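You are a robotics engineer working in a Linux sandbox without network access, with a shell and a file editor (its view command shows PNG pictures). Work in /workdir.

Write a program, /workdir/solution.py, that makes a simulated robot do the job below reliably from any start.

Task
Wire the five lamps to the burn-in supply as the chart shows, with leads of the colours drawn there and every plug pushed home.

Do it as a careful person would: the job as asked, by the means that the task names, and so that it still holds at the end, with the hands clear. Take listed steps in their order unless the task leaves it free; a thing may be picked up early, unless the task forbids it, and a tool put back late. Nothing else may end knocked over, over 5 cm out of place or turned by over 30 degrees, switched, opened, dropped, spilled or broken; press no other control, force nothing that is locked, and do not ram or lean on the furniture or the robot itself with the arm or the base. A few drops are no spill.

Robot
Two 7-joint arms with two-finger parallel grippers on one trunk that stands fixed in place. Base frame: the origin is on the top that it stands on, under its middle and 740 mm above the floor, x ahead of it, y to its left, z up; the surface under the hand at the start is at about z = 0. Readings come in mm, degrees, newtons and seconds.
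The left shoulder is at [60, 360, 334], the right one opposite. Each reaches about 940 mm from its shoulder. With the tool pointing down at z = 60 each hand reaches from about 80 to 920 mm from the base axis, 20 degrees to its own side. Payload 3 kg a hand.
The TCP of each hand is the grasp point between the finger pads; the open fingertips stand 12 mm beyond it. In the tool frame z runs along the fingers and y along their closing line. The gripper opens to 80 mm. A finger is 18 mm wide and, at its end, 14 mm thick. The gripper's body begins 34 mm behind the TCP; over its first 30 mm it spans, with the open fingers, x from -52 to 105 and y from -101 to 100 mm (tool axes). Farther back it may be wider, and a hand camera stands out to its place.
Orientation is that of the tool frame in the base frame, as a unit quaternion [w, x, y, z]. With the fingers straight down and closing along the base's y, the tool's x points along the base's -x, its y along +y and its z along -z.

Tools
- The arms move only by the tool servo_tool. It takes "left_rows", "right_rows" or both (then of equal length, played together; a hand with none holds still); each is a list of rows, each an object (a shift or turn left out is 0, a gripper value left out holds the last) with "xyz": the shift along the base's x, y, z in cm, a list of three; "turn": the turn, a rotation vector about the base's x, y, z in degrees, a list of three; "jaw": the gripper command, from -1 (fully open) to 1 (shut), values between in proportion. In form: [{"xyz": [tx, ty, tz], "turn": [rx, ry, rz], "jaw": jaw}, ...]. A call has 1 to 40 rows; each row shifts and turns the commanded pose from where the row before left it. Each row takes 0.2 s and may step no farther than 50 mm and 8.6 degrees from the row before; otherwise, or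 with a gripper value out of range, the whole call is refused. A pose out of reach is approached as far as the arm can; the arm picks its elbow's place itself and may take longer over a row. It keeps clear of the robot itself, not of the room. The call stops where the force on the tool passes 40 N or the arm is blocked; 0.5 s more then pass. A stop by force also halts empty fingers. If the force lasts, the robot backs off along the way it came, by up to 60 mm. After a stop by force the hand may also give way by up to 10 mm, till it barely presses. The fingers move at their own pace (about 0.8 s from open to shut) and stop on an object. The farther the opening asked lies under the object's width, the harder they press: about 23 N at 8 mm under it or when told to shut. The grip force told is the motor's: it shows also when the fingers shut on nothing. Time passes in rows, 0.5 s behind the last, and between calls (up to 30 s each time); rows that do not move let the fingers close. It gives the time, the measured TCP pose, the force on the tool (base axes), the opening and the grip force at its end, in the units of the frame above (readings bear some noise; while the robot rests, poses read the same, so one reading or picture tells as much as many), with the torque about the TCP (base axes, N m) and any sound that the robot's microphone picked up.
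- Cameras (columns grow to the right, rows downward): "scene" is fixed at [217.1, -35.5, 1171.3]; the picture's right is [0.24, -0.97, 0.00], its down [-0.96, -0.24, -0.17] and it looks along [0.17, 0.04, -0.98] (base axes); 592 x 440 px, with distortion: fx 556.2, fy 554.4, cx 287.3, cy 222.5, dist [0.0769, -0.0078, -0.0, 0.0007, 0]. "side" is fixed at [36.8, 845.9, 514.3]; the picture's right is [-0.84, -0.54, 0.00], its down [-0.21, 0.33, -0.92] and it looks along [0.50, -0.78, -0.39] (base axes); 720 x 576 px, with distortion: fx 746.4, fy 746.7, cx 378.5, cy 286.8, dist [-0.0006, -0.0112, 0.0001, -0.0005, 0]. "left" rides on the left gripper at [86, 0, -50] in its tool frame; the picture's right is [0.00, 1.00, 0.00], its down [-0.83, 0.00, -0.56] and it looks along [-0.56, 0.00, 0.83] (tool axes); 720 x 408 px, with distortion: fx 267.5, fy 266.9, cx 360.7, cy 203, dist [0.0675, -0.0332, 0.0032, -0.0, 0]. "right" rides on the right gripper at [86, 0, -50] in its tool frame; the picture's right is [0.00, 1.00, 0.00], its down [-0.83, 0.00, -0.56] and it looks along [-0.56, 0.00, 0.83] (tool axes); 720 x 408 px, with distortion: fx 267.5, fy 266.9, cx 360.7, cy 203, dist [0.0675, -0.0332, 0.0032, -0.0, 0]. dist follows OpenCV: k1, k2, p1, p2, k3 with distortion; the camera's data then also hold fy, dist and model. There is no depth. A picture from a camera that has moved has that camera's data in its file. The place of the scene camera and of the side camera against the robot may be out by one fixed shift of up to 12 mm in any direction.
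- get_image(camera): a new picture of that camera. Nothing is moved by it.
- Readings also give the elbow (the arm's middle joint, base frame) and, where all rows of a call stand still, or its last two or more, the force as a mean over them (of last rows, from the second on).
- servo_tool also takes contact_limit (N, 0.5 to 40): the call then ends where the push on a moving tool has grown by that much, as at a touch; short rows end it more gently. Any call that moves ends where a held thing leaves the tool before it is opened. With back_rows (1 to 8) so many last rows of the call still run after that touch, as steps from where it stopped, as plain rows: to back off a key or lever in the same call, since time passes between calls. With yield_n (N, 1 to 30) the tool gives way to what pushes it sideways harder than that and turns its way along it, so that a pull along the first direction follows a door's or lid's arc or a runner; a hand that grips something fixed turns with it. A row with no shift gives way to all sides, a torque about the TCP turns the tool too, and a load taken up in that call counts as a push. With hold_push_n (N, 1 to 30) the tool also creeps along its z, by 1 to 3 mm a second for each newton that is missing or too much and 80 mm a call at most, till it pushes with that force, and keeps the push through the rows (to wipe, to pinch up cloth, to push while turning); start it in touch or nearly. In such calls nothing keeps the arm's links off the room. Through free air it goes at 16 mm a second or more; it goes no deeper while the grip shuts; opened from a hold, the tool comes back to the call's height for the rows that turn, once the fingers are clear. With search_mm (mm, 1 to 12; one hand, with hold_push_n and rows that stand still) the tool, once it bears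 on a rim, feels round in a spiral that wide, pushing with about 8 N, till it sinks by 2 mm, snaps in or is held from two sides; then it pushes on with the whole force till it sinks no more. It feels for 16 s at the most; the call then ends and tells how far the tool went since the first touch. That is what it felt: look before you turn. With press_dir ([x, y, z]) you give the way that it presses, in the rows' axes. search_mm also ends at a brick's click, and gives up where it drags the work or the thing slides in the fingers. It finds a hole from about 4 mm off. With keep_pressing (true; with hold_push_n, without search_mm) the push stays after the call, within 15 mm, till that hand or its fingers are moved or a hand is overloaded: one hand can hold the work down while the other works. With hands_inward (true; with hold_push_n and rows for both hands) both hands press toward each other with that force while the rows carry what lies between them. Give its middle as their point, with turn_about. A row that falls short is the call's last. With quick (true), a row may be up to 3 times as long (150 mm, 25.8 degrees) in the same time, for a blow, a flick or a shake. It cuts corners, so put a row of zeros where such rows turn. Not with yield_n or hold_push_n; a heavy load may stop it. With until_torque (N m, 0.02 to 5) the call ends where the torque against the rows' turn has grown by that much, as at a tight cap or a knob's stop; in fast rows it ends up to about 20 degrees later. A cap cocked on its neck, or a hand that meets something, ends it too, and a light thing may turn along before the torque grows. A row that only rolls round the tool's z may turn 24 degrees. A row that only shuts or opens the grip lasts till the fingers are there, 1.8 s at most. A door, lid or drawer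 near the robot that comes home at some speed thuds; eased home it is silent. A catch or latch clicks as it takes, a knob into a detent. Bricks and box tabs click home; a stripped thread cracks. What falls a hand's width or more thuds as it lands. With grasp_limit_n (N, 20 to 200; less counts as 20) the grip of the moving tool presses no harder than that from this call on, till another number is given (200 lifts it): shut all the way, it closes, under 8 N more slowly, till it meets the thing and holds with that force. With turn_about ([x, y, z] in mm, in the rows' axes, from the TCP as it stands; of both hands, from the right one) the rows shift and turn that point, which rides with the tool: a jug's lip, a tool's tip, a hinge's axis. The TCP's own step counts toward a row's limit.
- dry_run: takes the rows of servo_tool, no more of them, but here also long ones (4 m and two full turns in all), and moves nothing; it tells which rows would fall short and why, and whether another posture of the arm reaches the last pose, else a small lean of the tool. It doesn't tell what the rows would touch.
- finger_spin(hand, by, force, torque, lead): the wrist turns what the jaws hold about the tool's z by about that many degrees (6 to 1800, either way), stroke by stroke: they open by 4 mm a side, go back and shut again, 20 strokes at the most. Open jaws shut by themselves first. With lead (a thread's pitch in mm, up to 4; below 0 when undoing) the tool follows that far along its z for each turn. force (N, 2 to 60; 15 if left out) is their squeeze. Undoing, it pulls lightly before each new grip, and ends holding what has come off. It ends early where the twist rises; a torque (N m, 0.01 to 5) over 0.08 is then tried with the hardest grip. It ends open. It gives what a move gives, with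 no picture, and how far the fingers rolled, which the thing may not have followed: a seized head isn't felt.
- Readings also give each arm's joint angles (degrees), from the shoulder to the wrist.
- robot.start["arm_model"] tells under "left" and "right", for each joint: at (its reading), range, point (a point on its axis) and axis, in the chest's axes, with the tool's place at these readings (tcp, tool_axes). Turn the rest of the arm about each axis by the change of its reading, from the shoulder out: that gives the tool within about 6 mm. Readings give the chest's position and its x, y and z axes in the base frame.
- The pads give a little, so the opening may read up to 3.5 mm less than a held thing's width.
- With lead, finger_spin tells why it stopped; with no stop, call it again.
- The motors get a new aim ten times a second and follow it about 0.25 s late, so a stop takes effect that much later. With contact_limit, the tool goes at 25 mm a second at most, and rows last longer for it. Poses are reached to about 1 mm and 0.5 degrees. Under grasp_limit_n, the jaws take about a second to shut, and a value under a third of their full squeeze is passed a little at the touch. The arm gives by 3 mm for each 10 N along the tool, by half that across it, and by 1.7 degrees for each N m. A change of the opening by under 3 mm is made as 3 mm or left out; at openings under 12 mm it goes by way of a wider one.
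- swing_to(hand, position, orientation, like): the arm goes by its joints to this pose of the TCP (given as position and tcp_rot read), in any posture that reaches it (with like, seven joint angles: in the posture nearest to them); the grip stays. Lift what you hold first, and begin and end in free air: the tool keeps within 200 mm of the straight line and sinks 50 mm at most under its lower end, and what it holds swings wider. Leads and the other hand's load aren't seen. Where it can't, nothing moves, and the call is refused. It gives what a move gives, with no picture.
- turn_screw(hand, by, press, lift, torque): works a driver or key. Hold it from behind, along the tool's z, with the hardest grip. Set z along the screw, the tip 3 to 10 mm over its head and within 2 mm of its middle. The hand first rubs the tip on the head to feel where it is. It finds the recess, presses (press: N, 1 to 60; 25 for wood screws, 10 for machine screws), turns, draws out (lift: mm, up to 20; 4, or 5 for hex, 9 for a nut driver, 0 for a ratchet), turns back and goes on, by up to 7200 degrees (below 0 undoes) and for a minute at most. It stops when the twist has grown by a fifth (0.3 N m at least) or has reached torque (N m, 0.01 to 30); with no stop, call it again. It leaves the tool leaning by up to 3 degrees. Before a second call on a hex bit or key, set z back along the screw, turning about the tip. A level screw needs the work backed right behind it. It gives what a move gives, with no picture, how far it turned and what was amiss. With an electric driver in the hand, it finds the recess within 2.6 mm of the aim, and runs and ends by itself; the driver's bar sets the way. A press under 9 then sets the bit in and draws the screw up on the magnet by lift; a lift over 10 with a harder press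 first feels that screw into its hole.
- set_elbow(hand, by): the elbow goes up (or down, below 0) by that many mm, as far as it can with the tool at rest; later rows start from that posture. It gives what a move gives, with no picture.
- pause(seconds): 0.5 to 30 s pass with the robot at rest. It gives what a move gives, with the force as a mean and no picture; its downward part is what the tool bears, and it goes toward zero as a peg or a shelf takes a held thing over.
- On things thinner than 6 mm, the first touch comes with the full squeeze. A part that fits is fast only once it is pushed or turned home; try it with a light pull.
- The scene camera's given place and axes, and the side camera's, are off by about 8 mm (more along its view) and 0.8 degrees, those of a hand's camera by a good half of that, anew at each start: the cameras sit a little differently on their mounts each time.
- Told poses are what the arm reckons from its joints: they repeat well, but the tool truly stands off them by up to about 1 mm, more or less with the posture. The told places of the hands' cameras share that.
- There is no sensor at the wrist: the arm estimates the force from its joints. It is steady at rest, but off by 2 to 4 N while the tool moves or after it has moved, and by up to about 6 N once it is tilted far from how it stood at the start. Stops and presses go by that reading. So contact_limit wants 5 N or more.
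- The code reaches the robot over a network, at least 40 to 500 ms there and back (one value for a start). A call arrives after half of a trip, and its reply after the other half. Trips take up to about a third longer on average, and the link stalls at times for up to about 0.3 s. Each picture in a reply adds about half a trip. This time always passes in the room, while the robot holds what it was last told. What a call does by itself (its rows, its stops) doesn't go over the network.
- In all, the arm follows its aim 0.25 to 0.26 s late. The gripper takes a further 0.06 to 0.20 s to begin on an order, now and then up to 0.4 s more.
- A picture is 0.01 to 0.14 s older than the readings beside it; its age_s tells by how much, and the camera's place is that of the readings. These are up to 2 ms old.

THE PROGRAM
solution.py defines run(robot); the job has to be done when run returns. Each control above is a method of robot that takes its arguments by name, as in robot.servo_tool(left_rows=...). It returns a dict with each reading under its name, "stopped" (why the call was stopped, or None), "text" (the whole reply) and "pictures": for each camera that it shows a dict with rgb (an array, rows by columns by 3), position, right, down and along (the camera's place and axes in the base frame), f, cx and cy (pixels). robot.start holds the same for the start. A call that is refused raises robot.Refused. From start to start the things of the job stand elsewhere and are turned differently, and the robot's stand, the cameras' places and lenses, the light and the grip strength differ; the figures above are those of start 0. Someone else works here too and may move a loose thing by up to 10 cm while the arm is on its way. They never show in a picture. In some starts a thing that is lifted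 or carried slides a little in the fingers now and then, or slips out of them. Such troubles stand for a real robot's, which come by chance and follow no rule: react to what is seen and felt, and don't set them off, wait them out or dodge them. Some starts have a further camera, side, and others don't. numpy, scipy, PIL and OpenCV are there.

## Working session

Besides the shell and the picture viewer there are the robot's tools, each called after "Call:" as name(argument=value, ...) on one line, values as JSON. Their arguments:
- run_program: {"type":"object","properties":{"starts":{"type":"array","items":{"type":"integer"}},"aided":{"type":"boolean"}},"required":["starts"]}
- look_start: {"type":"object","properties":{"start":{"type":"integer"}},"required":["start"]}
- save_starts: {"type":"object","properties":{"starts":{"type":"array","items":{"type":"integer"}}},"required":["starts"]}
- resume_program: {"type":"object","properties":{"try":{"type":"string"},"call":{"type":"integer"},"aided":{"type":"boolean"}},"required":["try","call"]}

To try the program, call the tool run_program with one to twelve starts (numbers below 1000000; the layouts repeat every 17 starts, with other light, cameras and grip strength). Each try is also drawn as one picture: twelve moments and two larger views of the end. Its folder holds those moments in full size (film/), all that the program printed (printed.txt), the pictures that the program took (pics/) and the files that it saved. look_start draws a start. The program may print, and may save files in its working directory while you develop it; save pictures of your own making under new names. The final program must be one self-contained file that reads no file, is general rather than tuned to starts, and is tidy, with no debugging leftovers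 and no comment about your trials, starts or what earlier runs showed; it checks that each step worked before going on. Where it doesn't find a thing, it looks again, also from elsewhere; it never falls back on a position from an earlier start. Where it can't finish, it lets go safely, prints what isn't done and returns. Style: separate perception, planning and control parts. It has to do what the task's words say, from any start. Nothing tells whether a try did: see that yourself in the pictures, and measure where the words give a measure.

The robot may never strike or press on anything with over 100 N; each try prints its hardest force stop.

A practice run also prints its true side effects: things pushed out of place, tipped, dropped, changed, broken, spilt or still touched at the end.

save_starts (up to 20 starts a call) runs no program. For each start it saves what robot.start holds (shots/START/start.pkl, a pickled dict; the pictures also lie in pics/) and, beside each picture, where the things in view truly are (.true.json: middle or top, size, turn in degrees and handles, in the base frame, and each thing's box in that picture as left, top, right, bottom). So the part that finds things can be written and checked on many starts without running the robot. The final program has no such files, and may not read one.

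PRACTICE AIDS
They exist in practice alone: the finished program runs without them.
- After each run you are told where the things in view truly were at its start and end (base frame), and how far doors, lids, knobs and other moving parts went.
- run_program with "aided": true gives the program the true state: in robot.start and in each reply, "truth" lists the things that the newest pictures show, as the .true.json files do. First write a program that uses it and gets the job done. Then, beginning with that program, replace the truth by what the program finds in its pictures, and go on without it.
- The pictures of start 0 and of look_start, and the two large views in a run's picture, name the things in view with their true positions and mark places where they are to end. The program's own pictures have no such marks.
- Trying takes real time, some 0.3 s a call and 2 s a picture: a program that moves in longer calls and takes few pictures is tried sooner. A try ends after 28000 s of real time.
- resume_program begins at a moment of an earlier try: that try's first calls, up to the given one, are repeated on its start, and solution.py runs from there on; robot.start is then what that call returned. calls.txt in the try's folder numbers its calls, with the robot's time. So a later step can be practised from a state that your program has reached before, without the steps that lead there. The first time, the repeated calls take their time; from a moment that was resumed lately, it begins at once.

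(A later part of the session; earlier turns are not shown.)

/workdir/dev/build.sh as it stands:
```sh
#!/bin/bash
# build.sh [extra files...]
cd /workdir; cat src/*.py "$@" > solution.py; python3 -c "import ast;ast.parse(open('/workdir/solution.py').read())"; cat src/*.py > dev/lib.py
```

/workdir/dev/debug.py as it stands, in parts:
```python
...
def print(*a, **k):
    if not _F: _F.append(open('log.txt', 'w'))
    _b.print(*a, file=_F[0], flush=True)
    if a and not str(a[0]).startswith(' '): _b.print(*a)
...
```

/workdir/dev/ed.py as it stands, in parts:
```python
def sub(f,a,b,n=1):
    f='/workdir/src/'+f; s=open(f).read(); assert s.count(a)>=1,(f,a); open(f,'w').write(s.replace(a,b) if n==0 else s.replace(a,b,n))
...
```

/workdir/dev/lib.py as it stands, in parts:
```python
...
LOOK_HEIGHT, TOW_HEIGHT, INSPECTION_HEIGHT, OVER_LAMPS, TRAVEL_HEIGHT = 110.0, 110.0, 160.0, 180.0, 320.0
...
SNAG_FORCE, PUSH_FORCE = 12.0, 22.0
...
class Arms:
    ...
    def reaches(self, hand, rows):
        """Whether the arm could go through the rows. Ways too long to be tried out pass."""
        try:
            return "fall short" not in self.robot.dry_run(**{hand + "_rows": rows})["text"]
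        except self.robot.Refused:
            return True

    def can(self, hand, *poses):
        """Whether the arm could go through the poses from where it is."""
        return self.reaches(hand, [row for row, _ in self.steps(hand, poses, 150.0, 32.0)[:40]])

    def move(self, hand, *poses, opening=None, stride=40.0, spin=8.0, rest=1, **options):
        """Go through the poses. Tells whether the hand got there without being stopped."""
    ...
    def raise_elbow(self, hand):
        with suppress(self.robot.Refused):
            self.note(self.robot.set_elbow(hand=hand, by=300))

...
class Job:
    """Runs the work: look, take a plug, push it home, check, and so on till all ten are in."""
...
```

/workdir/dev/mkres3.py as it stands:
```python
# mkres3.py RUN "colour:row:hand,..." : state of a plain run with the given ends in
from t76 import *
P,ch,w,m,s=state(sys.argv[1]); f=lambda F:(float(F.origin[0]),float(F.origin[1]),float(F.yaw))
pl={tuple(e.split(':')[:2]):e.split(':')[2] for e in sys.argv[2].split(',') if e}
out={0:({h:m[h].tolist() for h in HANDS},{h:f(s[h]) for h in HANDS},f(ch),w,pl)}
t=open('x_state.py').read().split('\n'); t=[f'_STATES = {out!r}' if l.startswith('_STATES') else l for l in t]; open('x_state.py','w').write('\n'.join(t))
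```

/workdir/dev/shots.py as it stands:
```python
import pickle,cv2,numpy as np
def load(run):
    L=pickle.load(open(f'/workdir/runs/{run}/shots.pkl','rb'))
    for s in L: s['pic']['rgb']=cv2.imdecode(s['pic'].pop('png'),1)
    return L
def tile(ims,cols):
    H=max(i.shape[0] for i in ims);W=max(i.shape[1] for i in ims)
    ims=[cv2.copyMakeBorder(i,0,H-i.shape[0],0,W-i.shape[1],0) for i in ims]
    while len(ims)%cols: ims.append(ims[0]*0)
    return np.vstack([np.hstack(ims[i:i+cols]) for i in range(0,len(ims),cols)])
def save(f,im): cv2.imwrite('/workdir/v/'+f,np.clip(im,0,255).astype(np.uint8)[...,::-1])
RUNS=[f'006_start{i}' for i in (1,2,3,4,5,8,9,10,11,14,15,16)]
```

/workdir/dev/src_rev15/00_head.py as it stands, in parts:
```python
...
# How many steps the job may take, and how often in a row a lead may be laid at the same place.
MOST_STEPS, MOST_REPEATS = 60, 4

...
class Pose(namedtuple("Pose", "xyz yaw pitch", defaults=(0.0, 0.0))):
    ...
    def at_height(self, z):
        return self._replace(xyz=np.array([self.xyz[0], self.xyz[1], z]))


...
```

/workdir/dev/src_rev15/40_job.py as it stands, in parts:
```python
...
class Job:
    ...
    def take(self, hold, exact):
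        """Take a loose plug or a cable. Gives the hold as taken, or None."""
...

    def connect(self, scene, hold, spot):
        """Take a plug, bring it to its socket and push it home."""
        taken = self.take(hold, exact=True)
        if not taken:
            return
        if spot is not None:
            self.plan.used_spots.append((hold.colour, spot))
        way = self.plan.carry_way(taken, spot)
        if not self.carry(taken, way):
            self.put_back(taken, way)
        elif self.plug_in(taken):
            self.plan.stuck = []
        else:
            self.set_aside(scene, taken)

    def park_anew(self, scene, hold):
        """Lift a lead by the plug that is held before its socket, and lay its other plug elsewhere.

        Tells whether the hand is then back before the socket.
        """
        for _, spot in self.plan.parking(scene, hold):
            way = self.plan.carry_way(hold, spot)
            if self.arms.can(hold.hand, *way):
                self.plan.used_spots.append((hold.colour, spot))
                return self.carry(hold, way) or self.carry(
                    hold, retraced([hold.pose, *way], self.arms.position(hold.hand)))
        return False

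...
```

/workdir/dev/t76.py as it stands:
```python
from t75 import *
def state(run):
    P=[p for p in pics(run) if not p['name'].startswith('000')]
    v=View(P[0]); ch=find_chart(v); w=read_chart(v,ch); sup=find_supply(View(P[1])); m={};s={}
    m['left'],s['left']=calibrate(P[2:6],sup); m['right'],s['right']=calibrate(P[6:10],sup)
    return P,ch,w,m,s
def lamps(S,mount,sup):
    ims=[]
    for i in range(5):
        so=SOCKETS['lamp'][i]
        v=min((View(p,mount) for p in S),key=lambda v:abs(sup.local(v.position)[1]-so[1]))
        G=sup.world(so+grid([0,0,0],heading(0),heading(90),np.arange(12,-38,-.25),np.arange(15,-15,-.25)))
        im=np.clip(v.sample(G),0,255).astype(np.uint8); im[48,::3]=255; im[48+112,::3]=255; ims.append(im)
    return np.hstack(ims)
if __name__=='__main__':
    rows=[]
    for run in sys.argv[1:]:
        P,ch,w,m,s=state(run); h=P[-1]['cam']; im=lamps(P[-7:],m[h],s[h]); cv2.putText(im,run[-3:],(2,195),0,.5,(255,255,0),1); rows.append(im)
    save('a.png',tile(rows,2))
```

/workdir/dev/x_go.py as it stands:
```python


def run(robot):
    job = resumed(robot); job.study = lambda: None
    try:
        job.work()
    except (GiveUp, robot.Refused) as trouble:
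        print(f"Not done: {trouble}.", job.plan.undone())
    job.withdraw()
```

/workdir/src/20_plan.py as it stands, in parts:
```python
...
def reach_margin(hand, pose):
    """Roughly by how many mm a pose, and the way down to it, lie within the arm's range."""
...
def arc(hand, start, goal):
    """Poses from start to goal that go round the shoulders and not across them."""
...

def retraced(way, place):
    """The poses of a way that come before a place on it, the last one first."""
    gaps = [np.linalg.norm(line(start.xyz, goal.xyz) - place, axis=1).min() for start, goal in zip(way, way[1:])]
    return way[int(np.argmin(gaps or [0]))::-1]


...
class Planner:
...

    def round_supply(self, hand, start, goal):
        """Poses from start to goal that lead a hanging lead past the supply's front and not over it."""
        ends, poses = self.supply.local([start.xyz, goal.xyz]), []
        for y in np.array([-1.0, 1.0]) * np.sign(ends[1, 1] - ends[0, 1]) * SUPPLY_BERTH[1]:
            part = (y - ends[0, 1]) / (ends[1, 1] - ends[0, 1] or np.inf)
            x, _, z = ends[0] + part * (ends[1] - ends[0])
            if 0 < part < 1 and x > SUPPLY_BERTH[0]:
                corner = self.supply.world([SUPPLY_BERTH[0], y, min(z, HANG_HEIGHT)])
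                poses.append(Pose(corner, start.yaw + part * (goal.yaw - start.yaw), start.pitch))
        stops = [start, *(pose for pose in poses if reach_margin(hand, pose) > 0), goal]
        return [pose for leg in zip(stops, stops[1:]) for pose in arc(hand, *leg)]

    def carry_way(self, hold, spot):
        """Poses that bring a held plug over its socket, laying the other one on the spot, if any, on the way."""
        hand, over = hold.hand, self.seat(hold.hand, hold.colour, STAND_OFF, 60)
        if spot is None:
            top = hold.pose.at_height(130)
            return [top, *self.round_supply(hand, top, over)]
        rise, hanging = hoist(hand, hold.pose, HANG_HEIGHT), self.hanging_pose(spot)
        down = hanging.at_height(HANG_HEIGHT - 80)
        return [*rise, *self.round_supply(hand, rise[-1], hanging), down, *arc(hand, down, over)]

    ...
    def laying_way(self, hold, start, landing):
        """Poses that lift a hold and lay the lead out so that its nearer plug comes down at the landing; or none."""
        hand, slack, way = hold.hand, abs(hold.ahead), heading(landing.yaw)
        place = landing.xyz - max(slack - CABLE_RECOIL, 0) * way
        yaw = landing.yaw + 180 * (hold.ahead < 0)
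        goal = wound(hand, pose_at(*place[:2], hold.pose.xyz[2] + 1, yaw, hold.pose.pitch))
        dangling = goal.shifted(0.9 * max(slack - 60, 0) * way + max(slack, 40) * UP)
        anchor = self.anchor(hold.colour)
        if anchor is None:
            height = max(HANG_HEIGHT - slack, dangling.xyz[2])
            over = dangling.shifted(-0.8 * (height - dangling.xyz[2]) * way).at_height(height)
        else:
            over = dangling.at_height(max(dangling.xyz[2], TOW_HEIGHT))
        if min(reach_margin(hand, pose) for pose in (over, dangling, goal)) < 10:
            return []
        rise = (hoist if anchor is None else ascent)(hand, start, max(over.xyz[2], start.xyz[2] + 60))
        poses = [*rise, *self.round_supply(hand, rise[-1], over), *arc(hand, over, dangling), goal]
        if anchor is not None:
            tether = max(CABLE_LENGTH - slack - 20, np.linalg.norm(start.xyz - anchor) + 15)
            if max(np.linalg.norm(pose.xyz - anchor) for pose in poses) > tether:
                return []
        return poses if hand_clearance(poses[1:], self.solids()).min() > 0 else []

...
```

View /workdir/v/a.png

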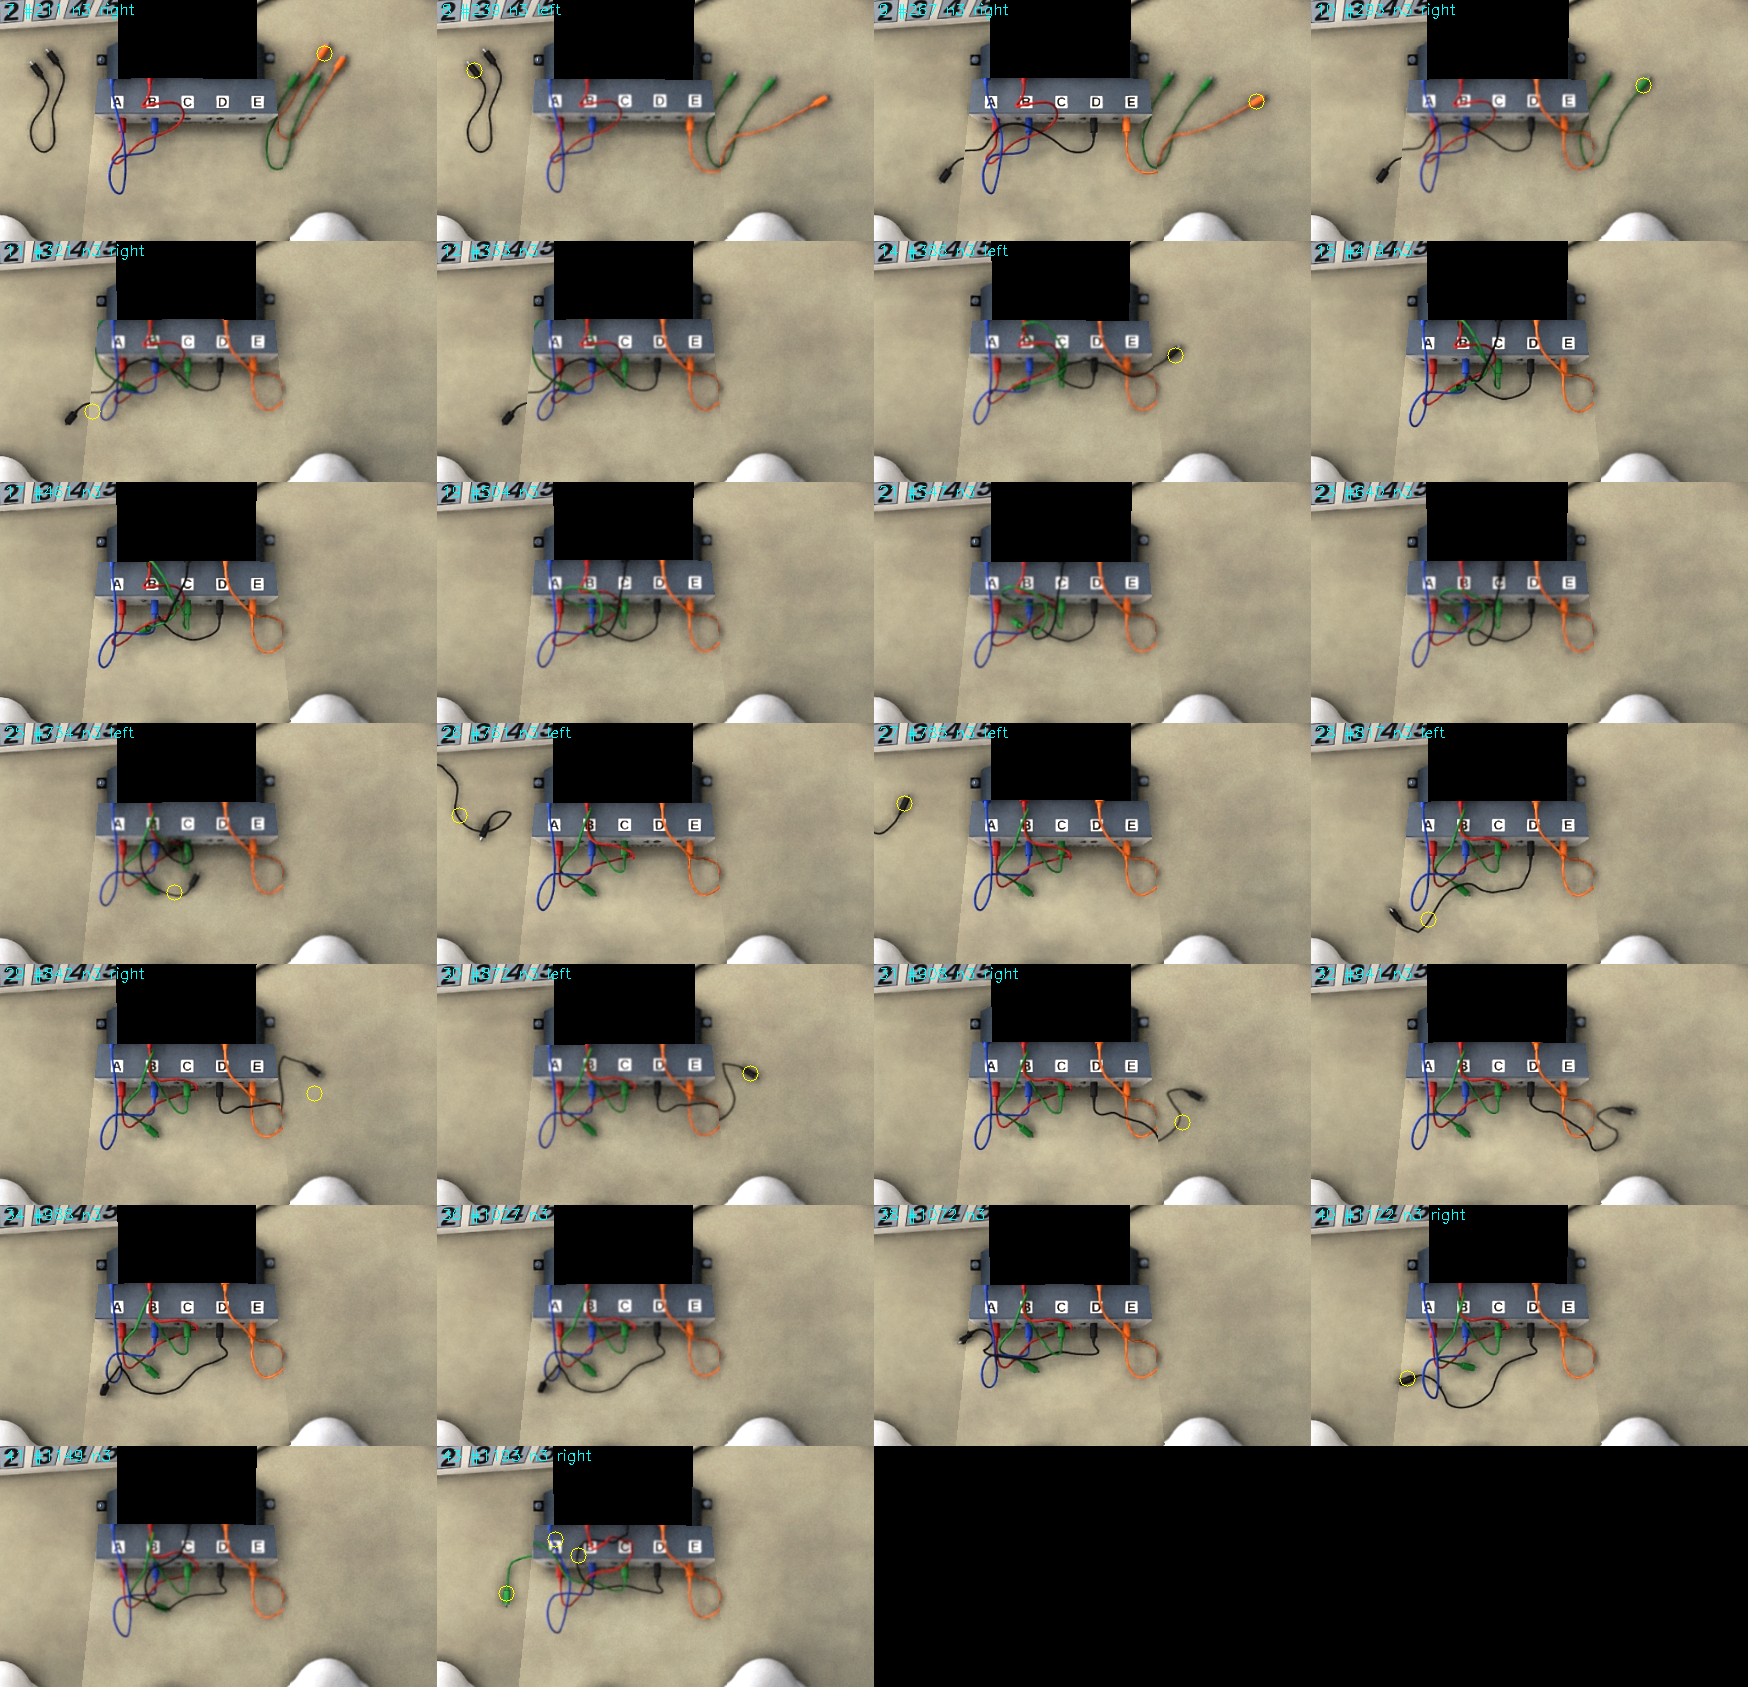

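```bash
cd /workdir/dev; sed -n '289,294p' ../runs/062_start334/calls.txt; ls ../runs/062_start334/pics | head -8 | tr '\n' ' '; ls ../runs/062_start317/pics | head -8 | tr '\n' ' '
python3 mkres3.py 062_start334 blue:supply:right,red:supply:right,red:lamp:left,blue:lamp:left,orange:supply:right,black:supply:left,orange:lamp:right
cat > x_film.py <<'E'

MOST_STEPS = 1
_carry = Job.carry
def _filmed(self, hold, poses):
    if len(poses) < 4 or max(p.xyz[2] for p in poses) < 400:
        return _carry(self, hold, poses)
    print(" way", [(*np.round(p.xyz).tolist(), round(p.yaw)) for p in poses])
    for k, pose in enumerate(poses):
        if not self.arms.move(hold.hand, pose, contact_limit=SNAG_FORCE, rest=0):
            return False
        if pose.xyz[2] > TRAVEL_HEIGHT and all(p.xyz[2] <= TRAVEL_HEIGHT for p in poses[k + 1:]):
            self.arms.raise_elbow(hold.hand)
        self.arms.robot.get_image(camera="side" if "side" in _CAMS else "scene")
    return True
Job.carry = _filmed
_CAMS = ["scene"]
E
ls ../runs/062_start334/pics/000_side.png && sed -i 's/_CAMS = \["scene"\]/_CAMS = ["side"]/' x_film.py
cd ..; dev/build.sh dev/x_state.py dev/x_go.py dev/x_film.py dev/debug.py
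```

```text
289 1054.3 s servo_tool
290 1056.4 s servo_tool
291 1058.0 s servo_tool
292 1060.5 s servo_tool
293 1060.7 s get_image
294 1064.4 s servo_tool
000_left.json 000_left.png 000_right.json 000_right.png 000_scene.json 000_scene.png 000_side.json 000_side.png 000_left.json 000_left.png 000_right.json 000_right.png 000_scene.json 000_scene.png 000_side.json 000_side.png ../runs/062_start334/pics/000_side.png
```

Call:
resume_program(try="062_start334", call=291)

```text
start 334: the program ran to its end; ended at 1207 s after 60 calls; force stops 0; side effects: none; picture: runs/063_start334/film.png
truly, at the start (base frame, mm): red lead middle [257.0, 167.0, 4.0]; red plug middle [360.0, 226.0, 7.0], turned -74.0 degrees; red plug middle [373.0, 184.0, 7.0], turned -74.0 degrees; blue lead middle [168.0, 155.0, 3.0]; blue plug middle [279.0, 199.0, 7.0], turned -79.0 degrees; blue plug middle [288.0, 156.0, 7.0], turned -79.0 degrees; green lead middle [314.0, -265.0, 4.0]; green plug middle [421.0, -290.0, 7.0], turned -123.0 degrees; green plug middle [420.0, -336.0, 7.0], turned -119.0 degrees; black lead middle [355.0, 253.0, 3.0]; black plug middle [448.0, 278.0, 7.0], turned -53.0 degrees; black plug middle [475.0, 243.0, 7.0], turned -53.0 degrees; orange lead middle [372.0, -308.0, 3.0]; orange plug middle [483.0, -355.0, 7.0], turned -124.0 degrees; orange plug middle [458.0, -391.0, 7.0], turned -123.0 degrees; wiring chart middle [636.0, 306.0, 133.0], turned -86.0 degrees
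truly, at the end (base frame, mm): red lead middle [303.0, 23.0, 64.0]; red plug middle [316.0, 80.0, 40.0], turned -90.0 degrees; red plug middle [396.0, 15.0, 98.0], turned 90.0 degrees; blue lead middle [269.0, 83.0, 52.0]; blue plug middle [396.0, 80.0, 98.0], turned -90.0 degrees; blue plug middle [316.0, 15.0, 40.0], turned -90.0 degrees; green lead middle [315.0, 50.0, 85.0]; green plug middle [271.0, 59.0, 49.0], turned -33.0 degrees; green plug middle [316.0, -50.0, 40.0], turned -90.0 degrees; black lead middle [280.0, 38.0, 49.0]; black plug middle [316.0, -115.0, 40.0], turned -91.0 degrees; black plug middle [218.0, 206.0, 13.0], turned 67.0 degrees; orange lead middle [289.0, -194.0, 39.0]; orange plug middle [316.0, -180.0, 40.0], turned -90.0 degrees; orange plug middle [396.0, -115.0, 98.0], turned 90.0 degrees
Not done: too many attempts failed. ['green', 'black']
real time 146 cpu 2
```

```bash
cd /workdir/dev; grep -E "^ (way|connect|scene)" ../runs/063_start334/log.txt | cut -c1-700; python3 - <<'E'
from shots import *
L=[s for s in load('063_start334') if s['cam']=='side']; print(len(L))
ims=[]
for s in L[-12:]:
    im=s['pic']['rgb'][60:480,160:620].copy(); cv2.putText(im,str([round(v) for v in s['state']['right_position']]),(4,14),0,.5,(255,255,0),1); ims.append(im)
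save('a.png',tile(ims,4))
E
```

```text
 scene [('black', 219.0, 203.0, 144, 0.89, 17), ('green', 421.0, -289.0, -31, 0.87, 5), ('green', 413.0, -372.0, -38, 0.85, 30)]
 connect Hold(colour='green', hand='right', pose=Pose(xyz=array([ 411.2, -371. ,   14.5]), yaw=-37.97793673512701, pitch=0.0), opening=28.0, cost=0.6072313298651801, place=array([ 412.8, -372.2,    7. ]), yaw=-37.977936735127, plug=Plug(colour='green', xyz=array([ 412.8, -372.2,    7. ]), yaw=-37.977936735127, score=0.848192167533705), ahead=0.0) supply [334.  263.5   7. ]
 way [(412.0, -373.0, 440.0, -39), (412.0, -373.0, 580.0, -39), (377.0, -320.0, 533.0, -37), (336.0, -278.0, 487.0, -34), (291.0, -249.0, 440.0, -31), (330.0, -166.0, 440.0, -25), (345.0, -68.0, 440.0, -19), (333.0, 40.0, 440.0, -13), (291.0, 151.0, 440.0, -7), (338.0, 209.0, 440.0, -3), (389.0, 263.0, 440.0, 0), (389.0, 263.0, 360.0, 0), (372.0, 181.0, 297.0, 0), (349.0, 101.0, 234.0, 0), (321.0, 24.0, 171.0, 0), (288.0, -51.0, 108.0, 0)]
16
```

View /workdir/v/a.png

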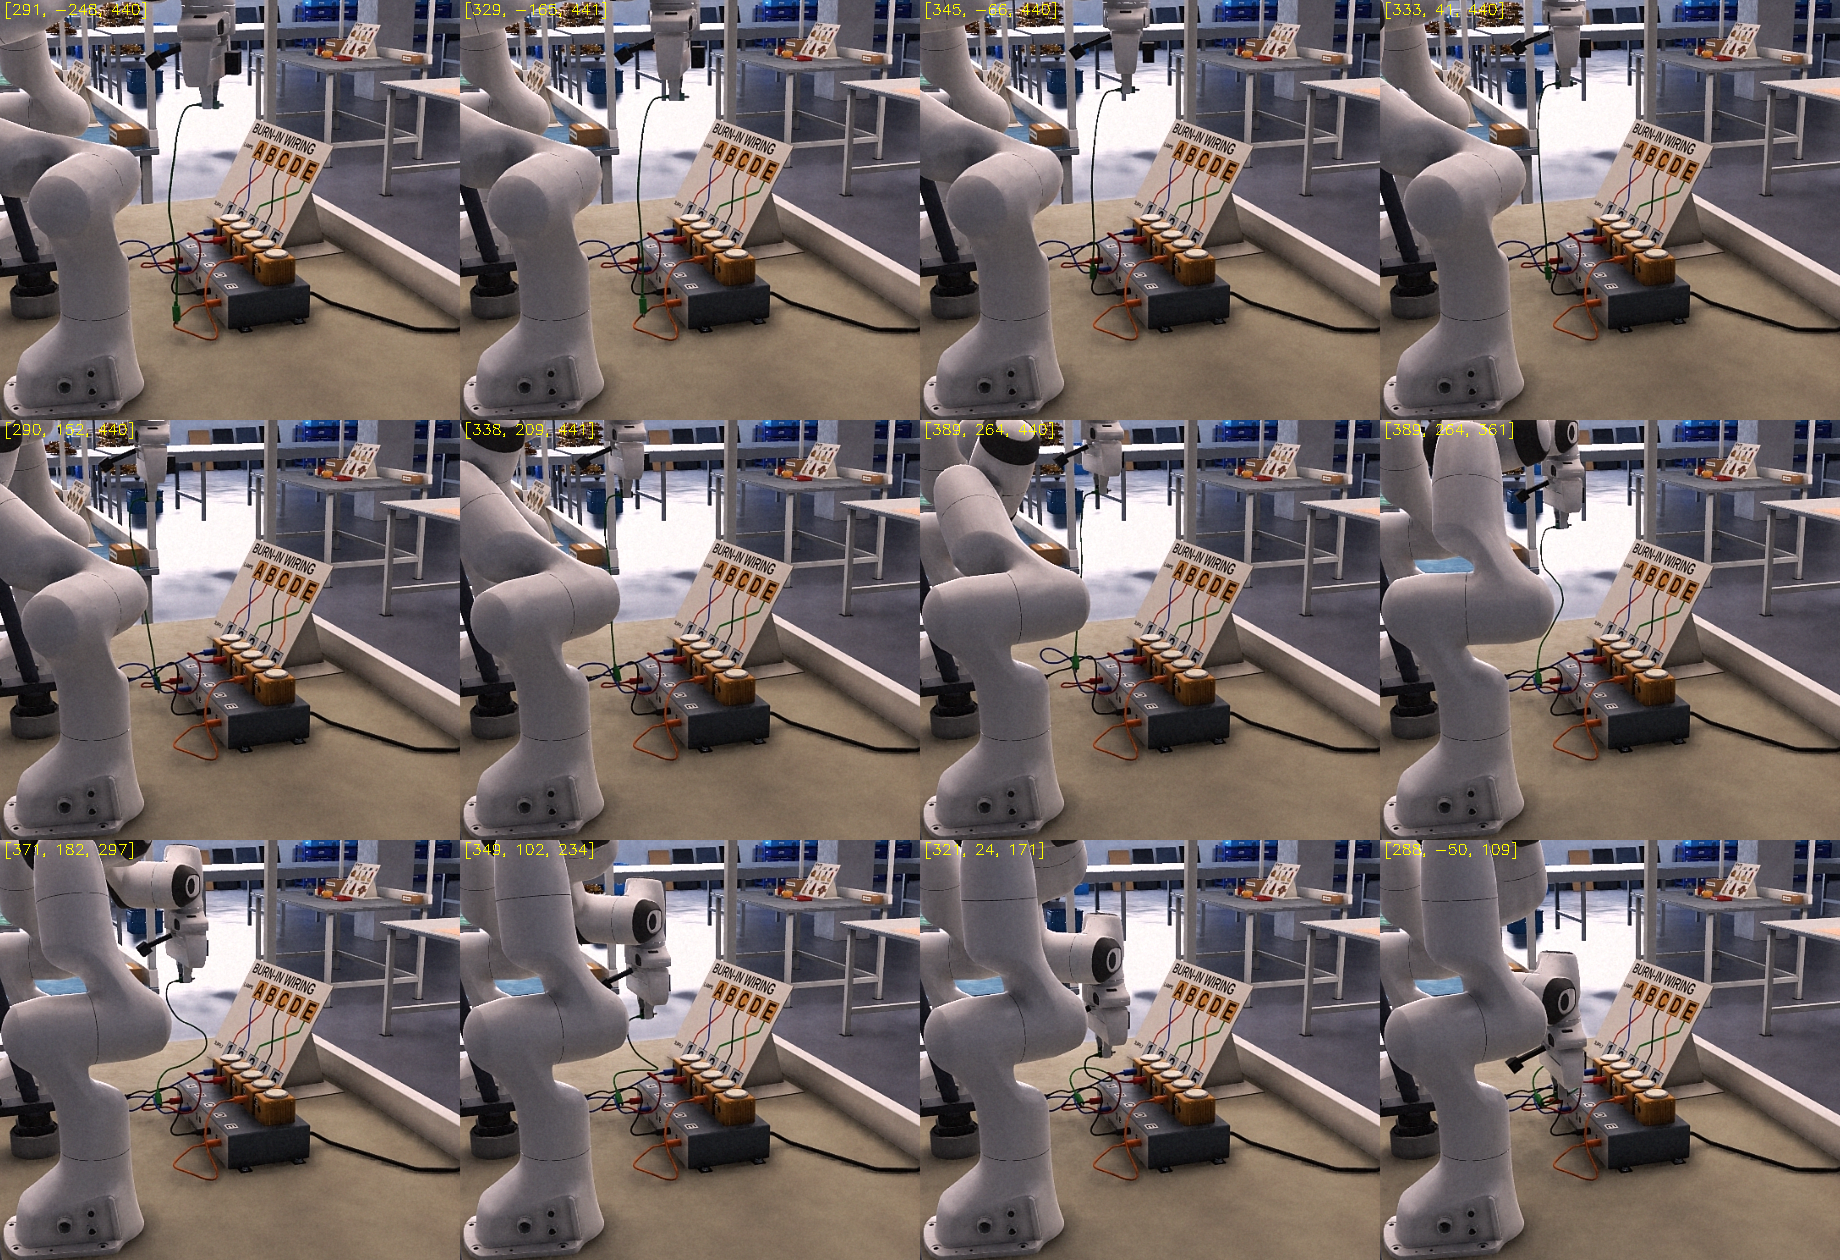

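```bash
cd /workdir; python3 - <<'E'
exec(open('/workdir/dev/ed.py').read())
sub('20_plan.py','''def retraced(way, place):''','''def raised(hand, pose, height):
    """The pose, raised toward a height as far as the arm reaches."""
    higher = (pose.at_height(z) for z in np.arange(height, pose.xyz[2], -20.0))
    return next((top for top in higher if reach_margin(hand, top) > 20), pose)


def retraced(way, place):''')
sub('20_plan.py','''    def round_supply(self, hand, start, goal):
        """Poses from start to goal that lead a hanging lead past the supply's front and not over it."""
''','''    def round_supply(self, hand, start, goal, high=False):
        """Poses from start to goal that lead a hanging lead past the supply's front and not over it.

        The high way keeps the start's height till it is over the goal, so that the lead passes over the wired ones.
        """
''')
sub('20_plan.py','''        return [pose for leg in zip(stops, stops[1:]) for pose in arc(hand, *leg)]

    def carry_way(self, hold, spot):''','''        way = [pose for leg in zip(stops, stops[1:]) for pose in arc(hand, *leg)]
        return [*(raised(hand, pose, start.xyz[2]) for pose in way), goal] if high else way

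    def carry_way(self, hold, spot, high=False):''')
sub('20_plan.py','''self.round_supply(hand, rise[-1], hanging), down,''','''self.round_supply(hand, rise[-1], hanging, high), down,''')
sub('20_plan.py','''*self.round_supply(hand, rise[-1], over), *arc''','''*self.round_supply(hand, rise[-1], over, anchor is None), *arc''')
sub('40_job.py','''    def connect(self, scene, hold, spot):
        """Take a plug, bring it to its socket and push it home."""
        taken = self.take(hold, exact=True)
        if not taken:
            return
        if spot is not None:
            self.plan.used_spots.append((hold.colour, spot))
        way = self.plan.carry_way(taken, spot)
''','''    def way_by(self, hold, spot):
        """The way to a held plug's socket that lays the other plug on a spot: the high one if the arm can go there."""
        self.plan.used_spots.append((hold.colour, spot))
        way = self.plan.carry_way(hold, spot, high=True)
        return way if self.arms.can(hold.hand, *way) else self.plan.carry_way(hold, spot)

    def connect(self, scene, hold, spot):
        """Take a plug, bring it to its socket and push it home."""
        taken = self.take(hold, exact=True)
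        if not taken:
            return
        way = self.plan.carry_way(taken, None) if spot is None else self.way_by(taken, spot)
''')
sub('40_job.py','''            way = self.plan.carry_way(hold, spot)
            if self.arms.can(hold.hand, *way):
                self.plan.used_spots.append((hold.colour, spot))
''','''            if self.arms.can(hold.hand, *self.plan.carry_way(hold, spot)):
                way = self.way_by(hold, spot)
''')
sub('00_head.py','MOST_STEPS, MOST_REPEATS = 60, 4','MOST_STEPS, MOST_REPEATS = 90, 4')
E
awk 'length>120{print FILENAME": "FNR}' src/*.py; sed -i 's/^MOST_STEPS = 1$/MOST_STEPS = 6/' dev/x_film.py; dev/build.sh dev/x_state.py dev/x_go.py dev/x_film.py dev/debug.py
```

```text
(no output)
```

Call:
resume_program(try="062_start334", call=291)

```text
start 334: the program ran to its end; ended at 1515 s after 186 calls; force stops 0; side effects: none; picture: runs/064_start334/film.png
truly, at the start (base frame, mm): red lead middle [257.0, 167.0, 4.0]; red plug middle [360.0, 226.0, 7.0], turned -74.0 degrees; red plug middle [373.0, 184.0, 7.0], turned -74.0 degrees; blue lead middle [168.0, 155.0, 3.0]; blue plug middle [279.0, 199.0, 7.0], turned -79.0 degrees; blue plug middle [288.0, 156.0, 7.0], turned -79.0 degrees; green lead middle [314.0, -265.0, 4.0]; green plug middle [421.0, -290.0, 7.0], turned -123.0 degrees; green plug middle [420.0, -336.0, 7.0], turned -119.0 degrees; black lead middle [355.0, 253.0, 3.0]; black plug middle [448.0, 278.0, 7.0], turned -53.0 degrees; black plug middle [475.0, 243.0, 7.0], turned -53.0 degrees; orange lead middle [372.0, -308.0, 3.0]; orange plug middle [483.0, -355.0, 7.0], turned -124.0 degrees; orange plug middle [458.0, -391.0, 7.0], turned -123.0 degrees; wiring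 chart middle [636.0, 306.0, 133.0], turned -86.0 degrees
truly, at the end (base frame, mm): red lead middle [302.0, 23.0, 65.0]; red plug middle [316.0, 80.0, 40.0], turned -90.0 degrees; red plug middle [396.0, 15.0, 98.0], turned 90.0 degrees; blue lead middle [258.0, 46.0, 70.0]; blue plug middle [396.0, 80.0, 98.0], turned -90.0 degrees; blue plug middle [316.0, 15.0, 40.0], turned -90.0 degrees; green lead middle [269.0, -146.0, 43.0]; green plug middle [396.0, -180.0, 98.0], turned -90.0 degrees; green plug middle [316.0, -50.0, 40.0], turned -90.0 degrees; black lead middle [302.0, -41.0, 75.0]; black plug middle [316.0, -115.0, 40.0], turned -91.0 degrees; black plug middle [396.0, -50.0, 98.0], turned -90.0 degrees; orange lead middle [289.0, -194.0, 39.0]; orange plug middle [316.0, -180.0, 40.0], turned -90.0 degrees; orange plug middle [396.0, -115.0, 98.0], turned 90.0 degrees
inspect 0
gaps blue:-0.4 red:-0.8 orange:-0.0 black:-0.4 green:-0.0
done in 3 clock 1510
real time 253 cpu 6
```

```bash
cd /workdir/dev; grep -E "^ (way|scene)" ../runs/064_start334/log.txt | cut -c1-600; python3 - <<'E'
from shots import *
L=[s for s in load('064_start334') if s['cam']=='side']; print(len(L))
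ims=[]
for s in L[-10:-2]:
    im=s['pic']['rgb'][120:440,200:560].copy(); cv2.putText(im,str([round(v) for v in s['state']['right_position']]),(4,14),0,.5,(255,255,0),1); ims.append(im)
save('a.png',tile(ims,4))
E
sed -n '293,296p' ../runs/062_start317/calls.txt
python3 mkres3.py 062_start317 blue:supply:right,red:supply:right,red:lamp:left,blue:lamp:left,orange:supply:right,black:supply:left,orange:lamp:right; cd ..;  dev/build.sh dev/x_state.py dev/x_go.py dev/debug.py
```

```text
 scene [('black', 219.0, 203.0, 144, 0.9, 17), ('green', 421.0, -288.0, -31, 0.86, 6), ('green', 413.0, -372.0, -38, 0.83, 30)]
 way [(411.0, -373.0, 440.0, -39), (411.0, -373.0, 580.0, -39), (377.0, -320.0, 580.0, -37), (336.0, -278.0, 580.0, -34), (291.0, -249.0, 580.0, -31), (330.0, -166.0, 580.0, -25), (345.0, -68.0, 580.0, -19), (333.0, 40.0, 580.0, -13), (291.0, 151.0, 580.0, -7), (338.0, 209.0, 520.0, -3), (389.0, 263.0, 440.0, 0), (389.0, 263.0, 440.0, 0), (389.0, 263.0, 360.0, 0), (372.0, 181.0, 297.0, 0), (349.0, 101.0, 234.0, 0), (321.0, 24.0, 171.0, 0), (288.0, -51.0, 108.0, 0)]
 scene [('green', 320.0, 236.0, 58, 0.91, 29), ('black', 223.0, 203.0, 151, 0.9, 18)]
 scene [('black', 216.0, 201.0, 135, 0.88, 16)]
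17
293 1039.5 s servo_tool
294 1041.1 s servo_tool
295 1043.7 s servo_tool
296 1043.7 s get_image
```

View /workdir/v/a.png

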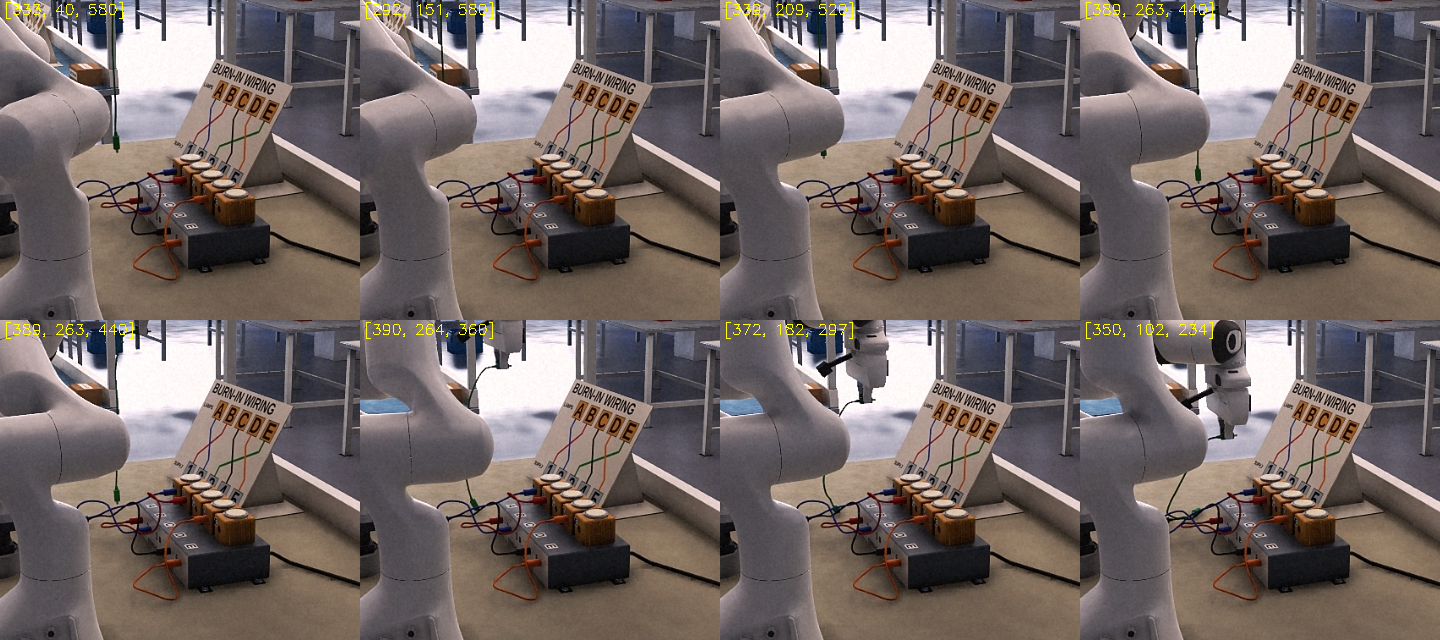

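Call:
resume_program(try="062_start317", call=294)

```text
start 317: the program ran to its end; ended at 1554 s after 177 calls; force stops 0; side effects: none; picture: runs/065_start317/film.png
truly, at the start (base frame, mm): red lead middle [257.0, 167.0, 4.0]; red plug middle [361.0, 226.0, 7.0], turned -74.0 degrees; red plug middle [373.0, 184.0, 7.0], turned -74.0 degrees; blue lead middle [168.0, 155.0, 3.0]; blue plug middle [279.0, 199.0, 7.0], turned -79.0 degrees; blue plug middle [288.0, 155.0, 7.0], turned -79.0 degrees; green lead middle [314.0, -265.0, 4.0]; green plug middle [421.0, -290.0, 7.0], turned -123.0 degrees; green plug middle [420.0, -336.0, 7.0], turned -119.0 degrees; black lead middle [355.0, 253.0, 3.0]; black plug middle [448.0, 278.0, 7.0], turned -53.0 degrees; black plug middle [475.0, 243.0, 7.0], turned -53.0 degrees; orange lead middle [372.0, -308.0, 3.0]; orange plug middle [483.0, -355.0, 7.0], turned -124.0 degrees; orange plug middle [458.0, -391.0, 7.0], turned -123.0 degrees; wiring chart middle [636.0, 306.0, 133.0], turned -86.0 degrees
truly, at the end (base frame, mm): red lead middle [320.0, 72.0, 64.0]; red plug middle [316.0, 80.0, 40.0], turned -90.0 degrees; red plug middle [396.0, 15.0, 98.0], turned -90.0 degrees; blue lead middle [272.0, 77.0, 60.0]; blue plug middle [396.0, 80.0, 98.0], turned -90.0 degrees; blue plug middle [316.0, 15.0, 40.0], turned -90.0 degrees; green lead middle [271.0, -147.0, 44.0]; green plug middle [396.0, -180.0, 98.0], turned -90.0 degrees; green plug middle [316.0, -50.0, 40.0], turned -90.0 degrees; black lead middle [305.0, -47.0, 41.0]; black plug middle [316.0, -115.0, 40.0], turned -90.0 degrees; black plug middle [396.0, -50.0, 98.0], turned 86.0 degrees; orange lead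 middle [298.0, -198.0, 37.0]; orange plug middle [316.0, -180.0, 40.0], turned -90.0 degrees; orange plug middle [396.0, -115.0, 98.0], turned 90.0 degrees
inspect 0
gaps blue:-0.5 red:-0.3 orange:-0.5 black:-0.7 green:-0.3
done in 4 clock 1550
real time 222 cpu 9
```

```bash
cd /workdir; dev/build.sh; cp -r src dev/src_rev16; cp solution.py dev/final_rev16.py; grep -c "_STATES\|pickle\|_LOG" solution.py; python3 -c "import ast;ast.parse(open('solution.py').read())"
```

```text
0
```

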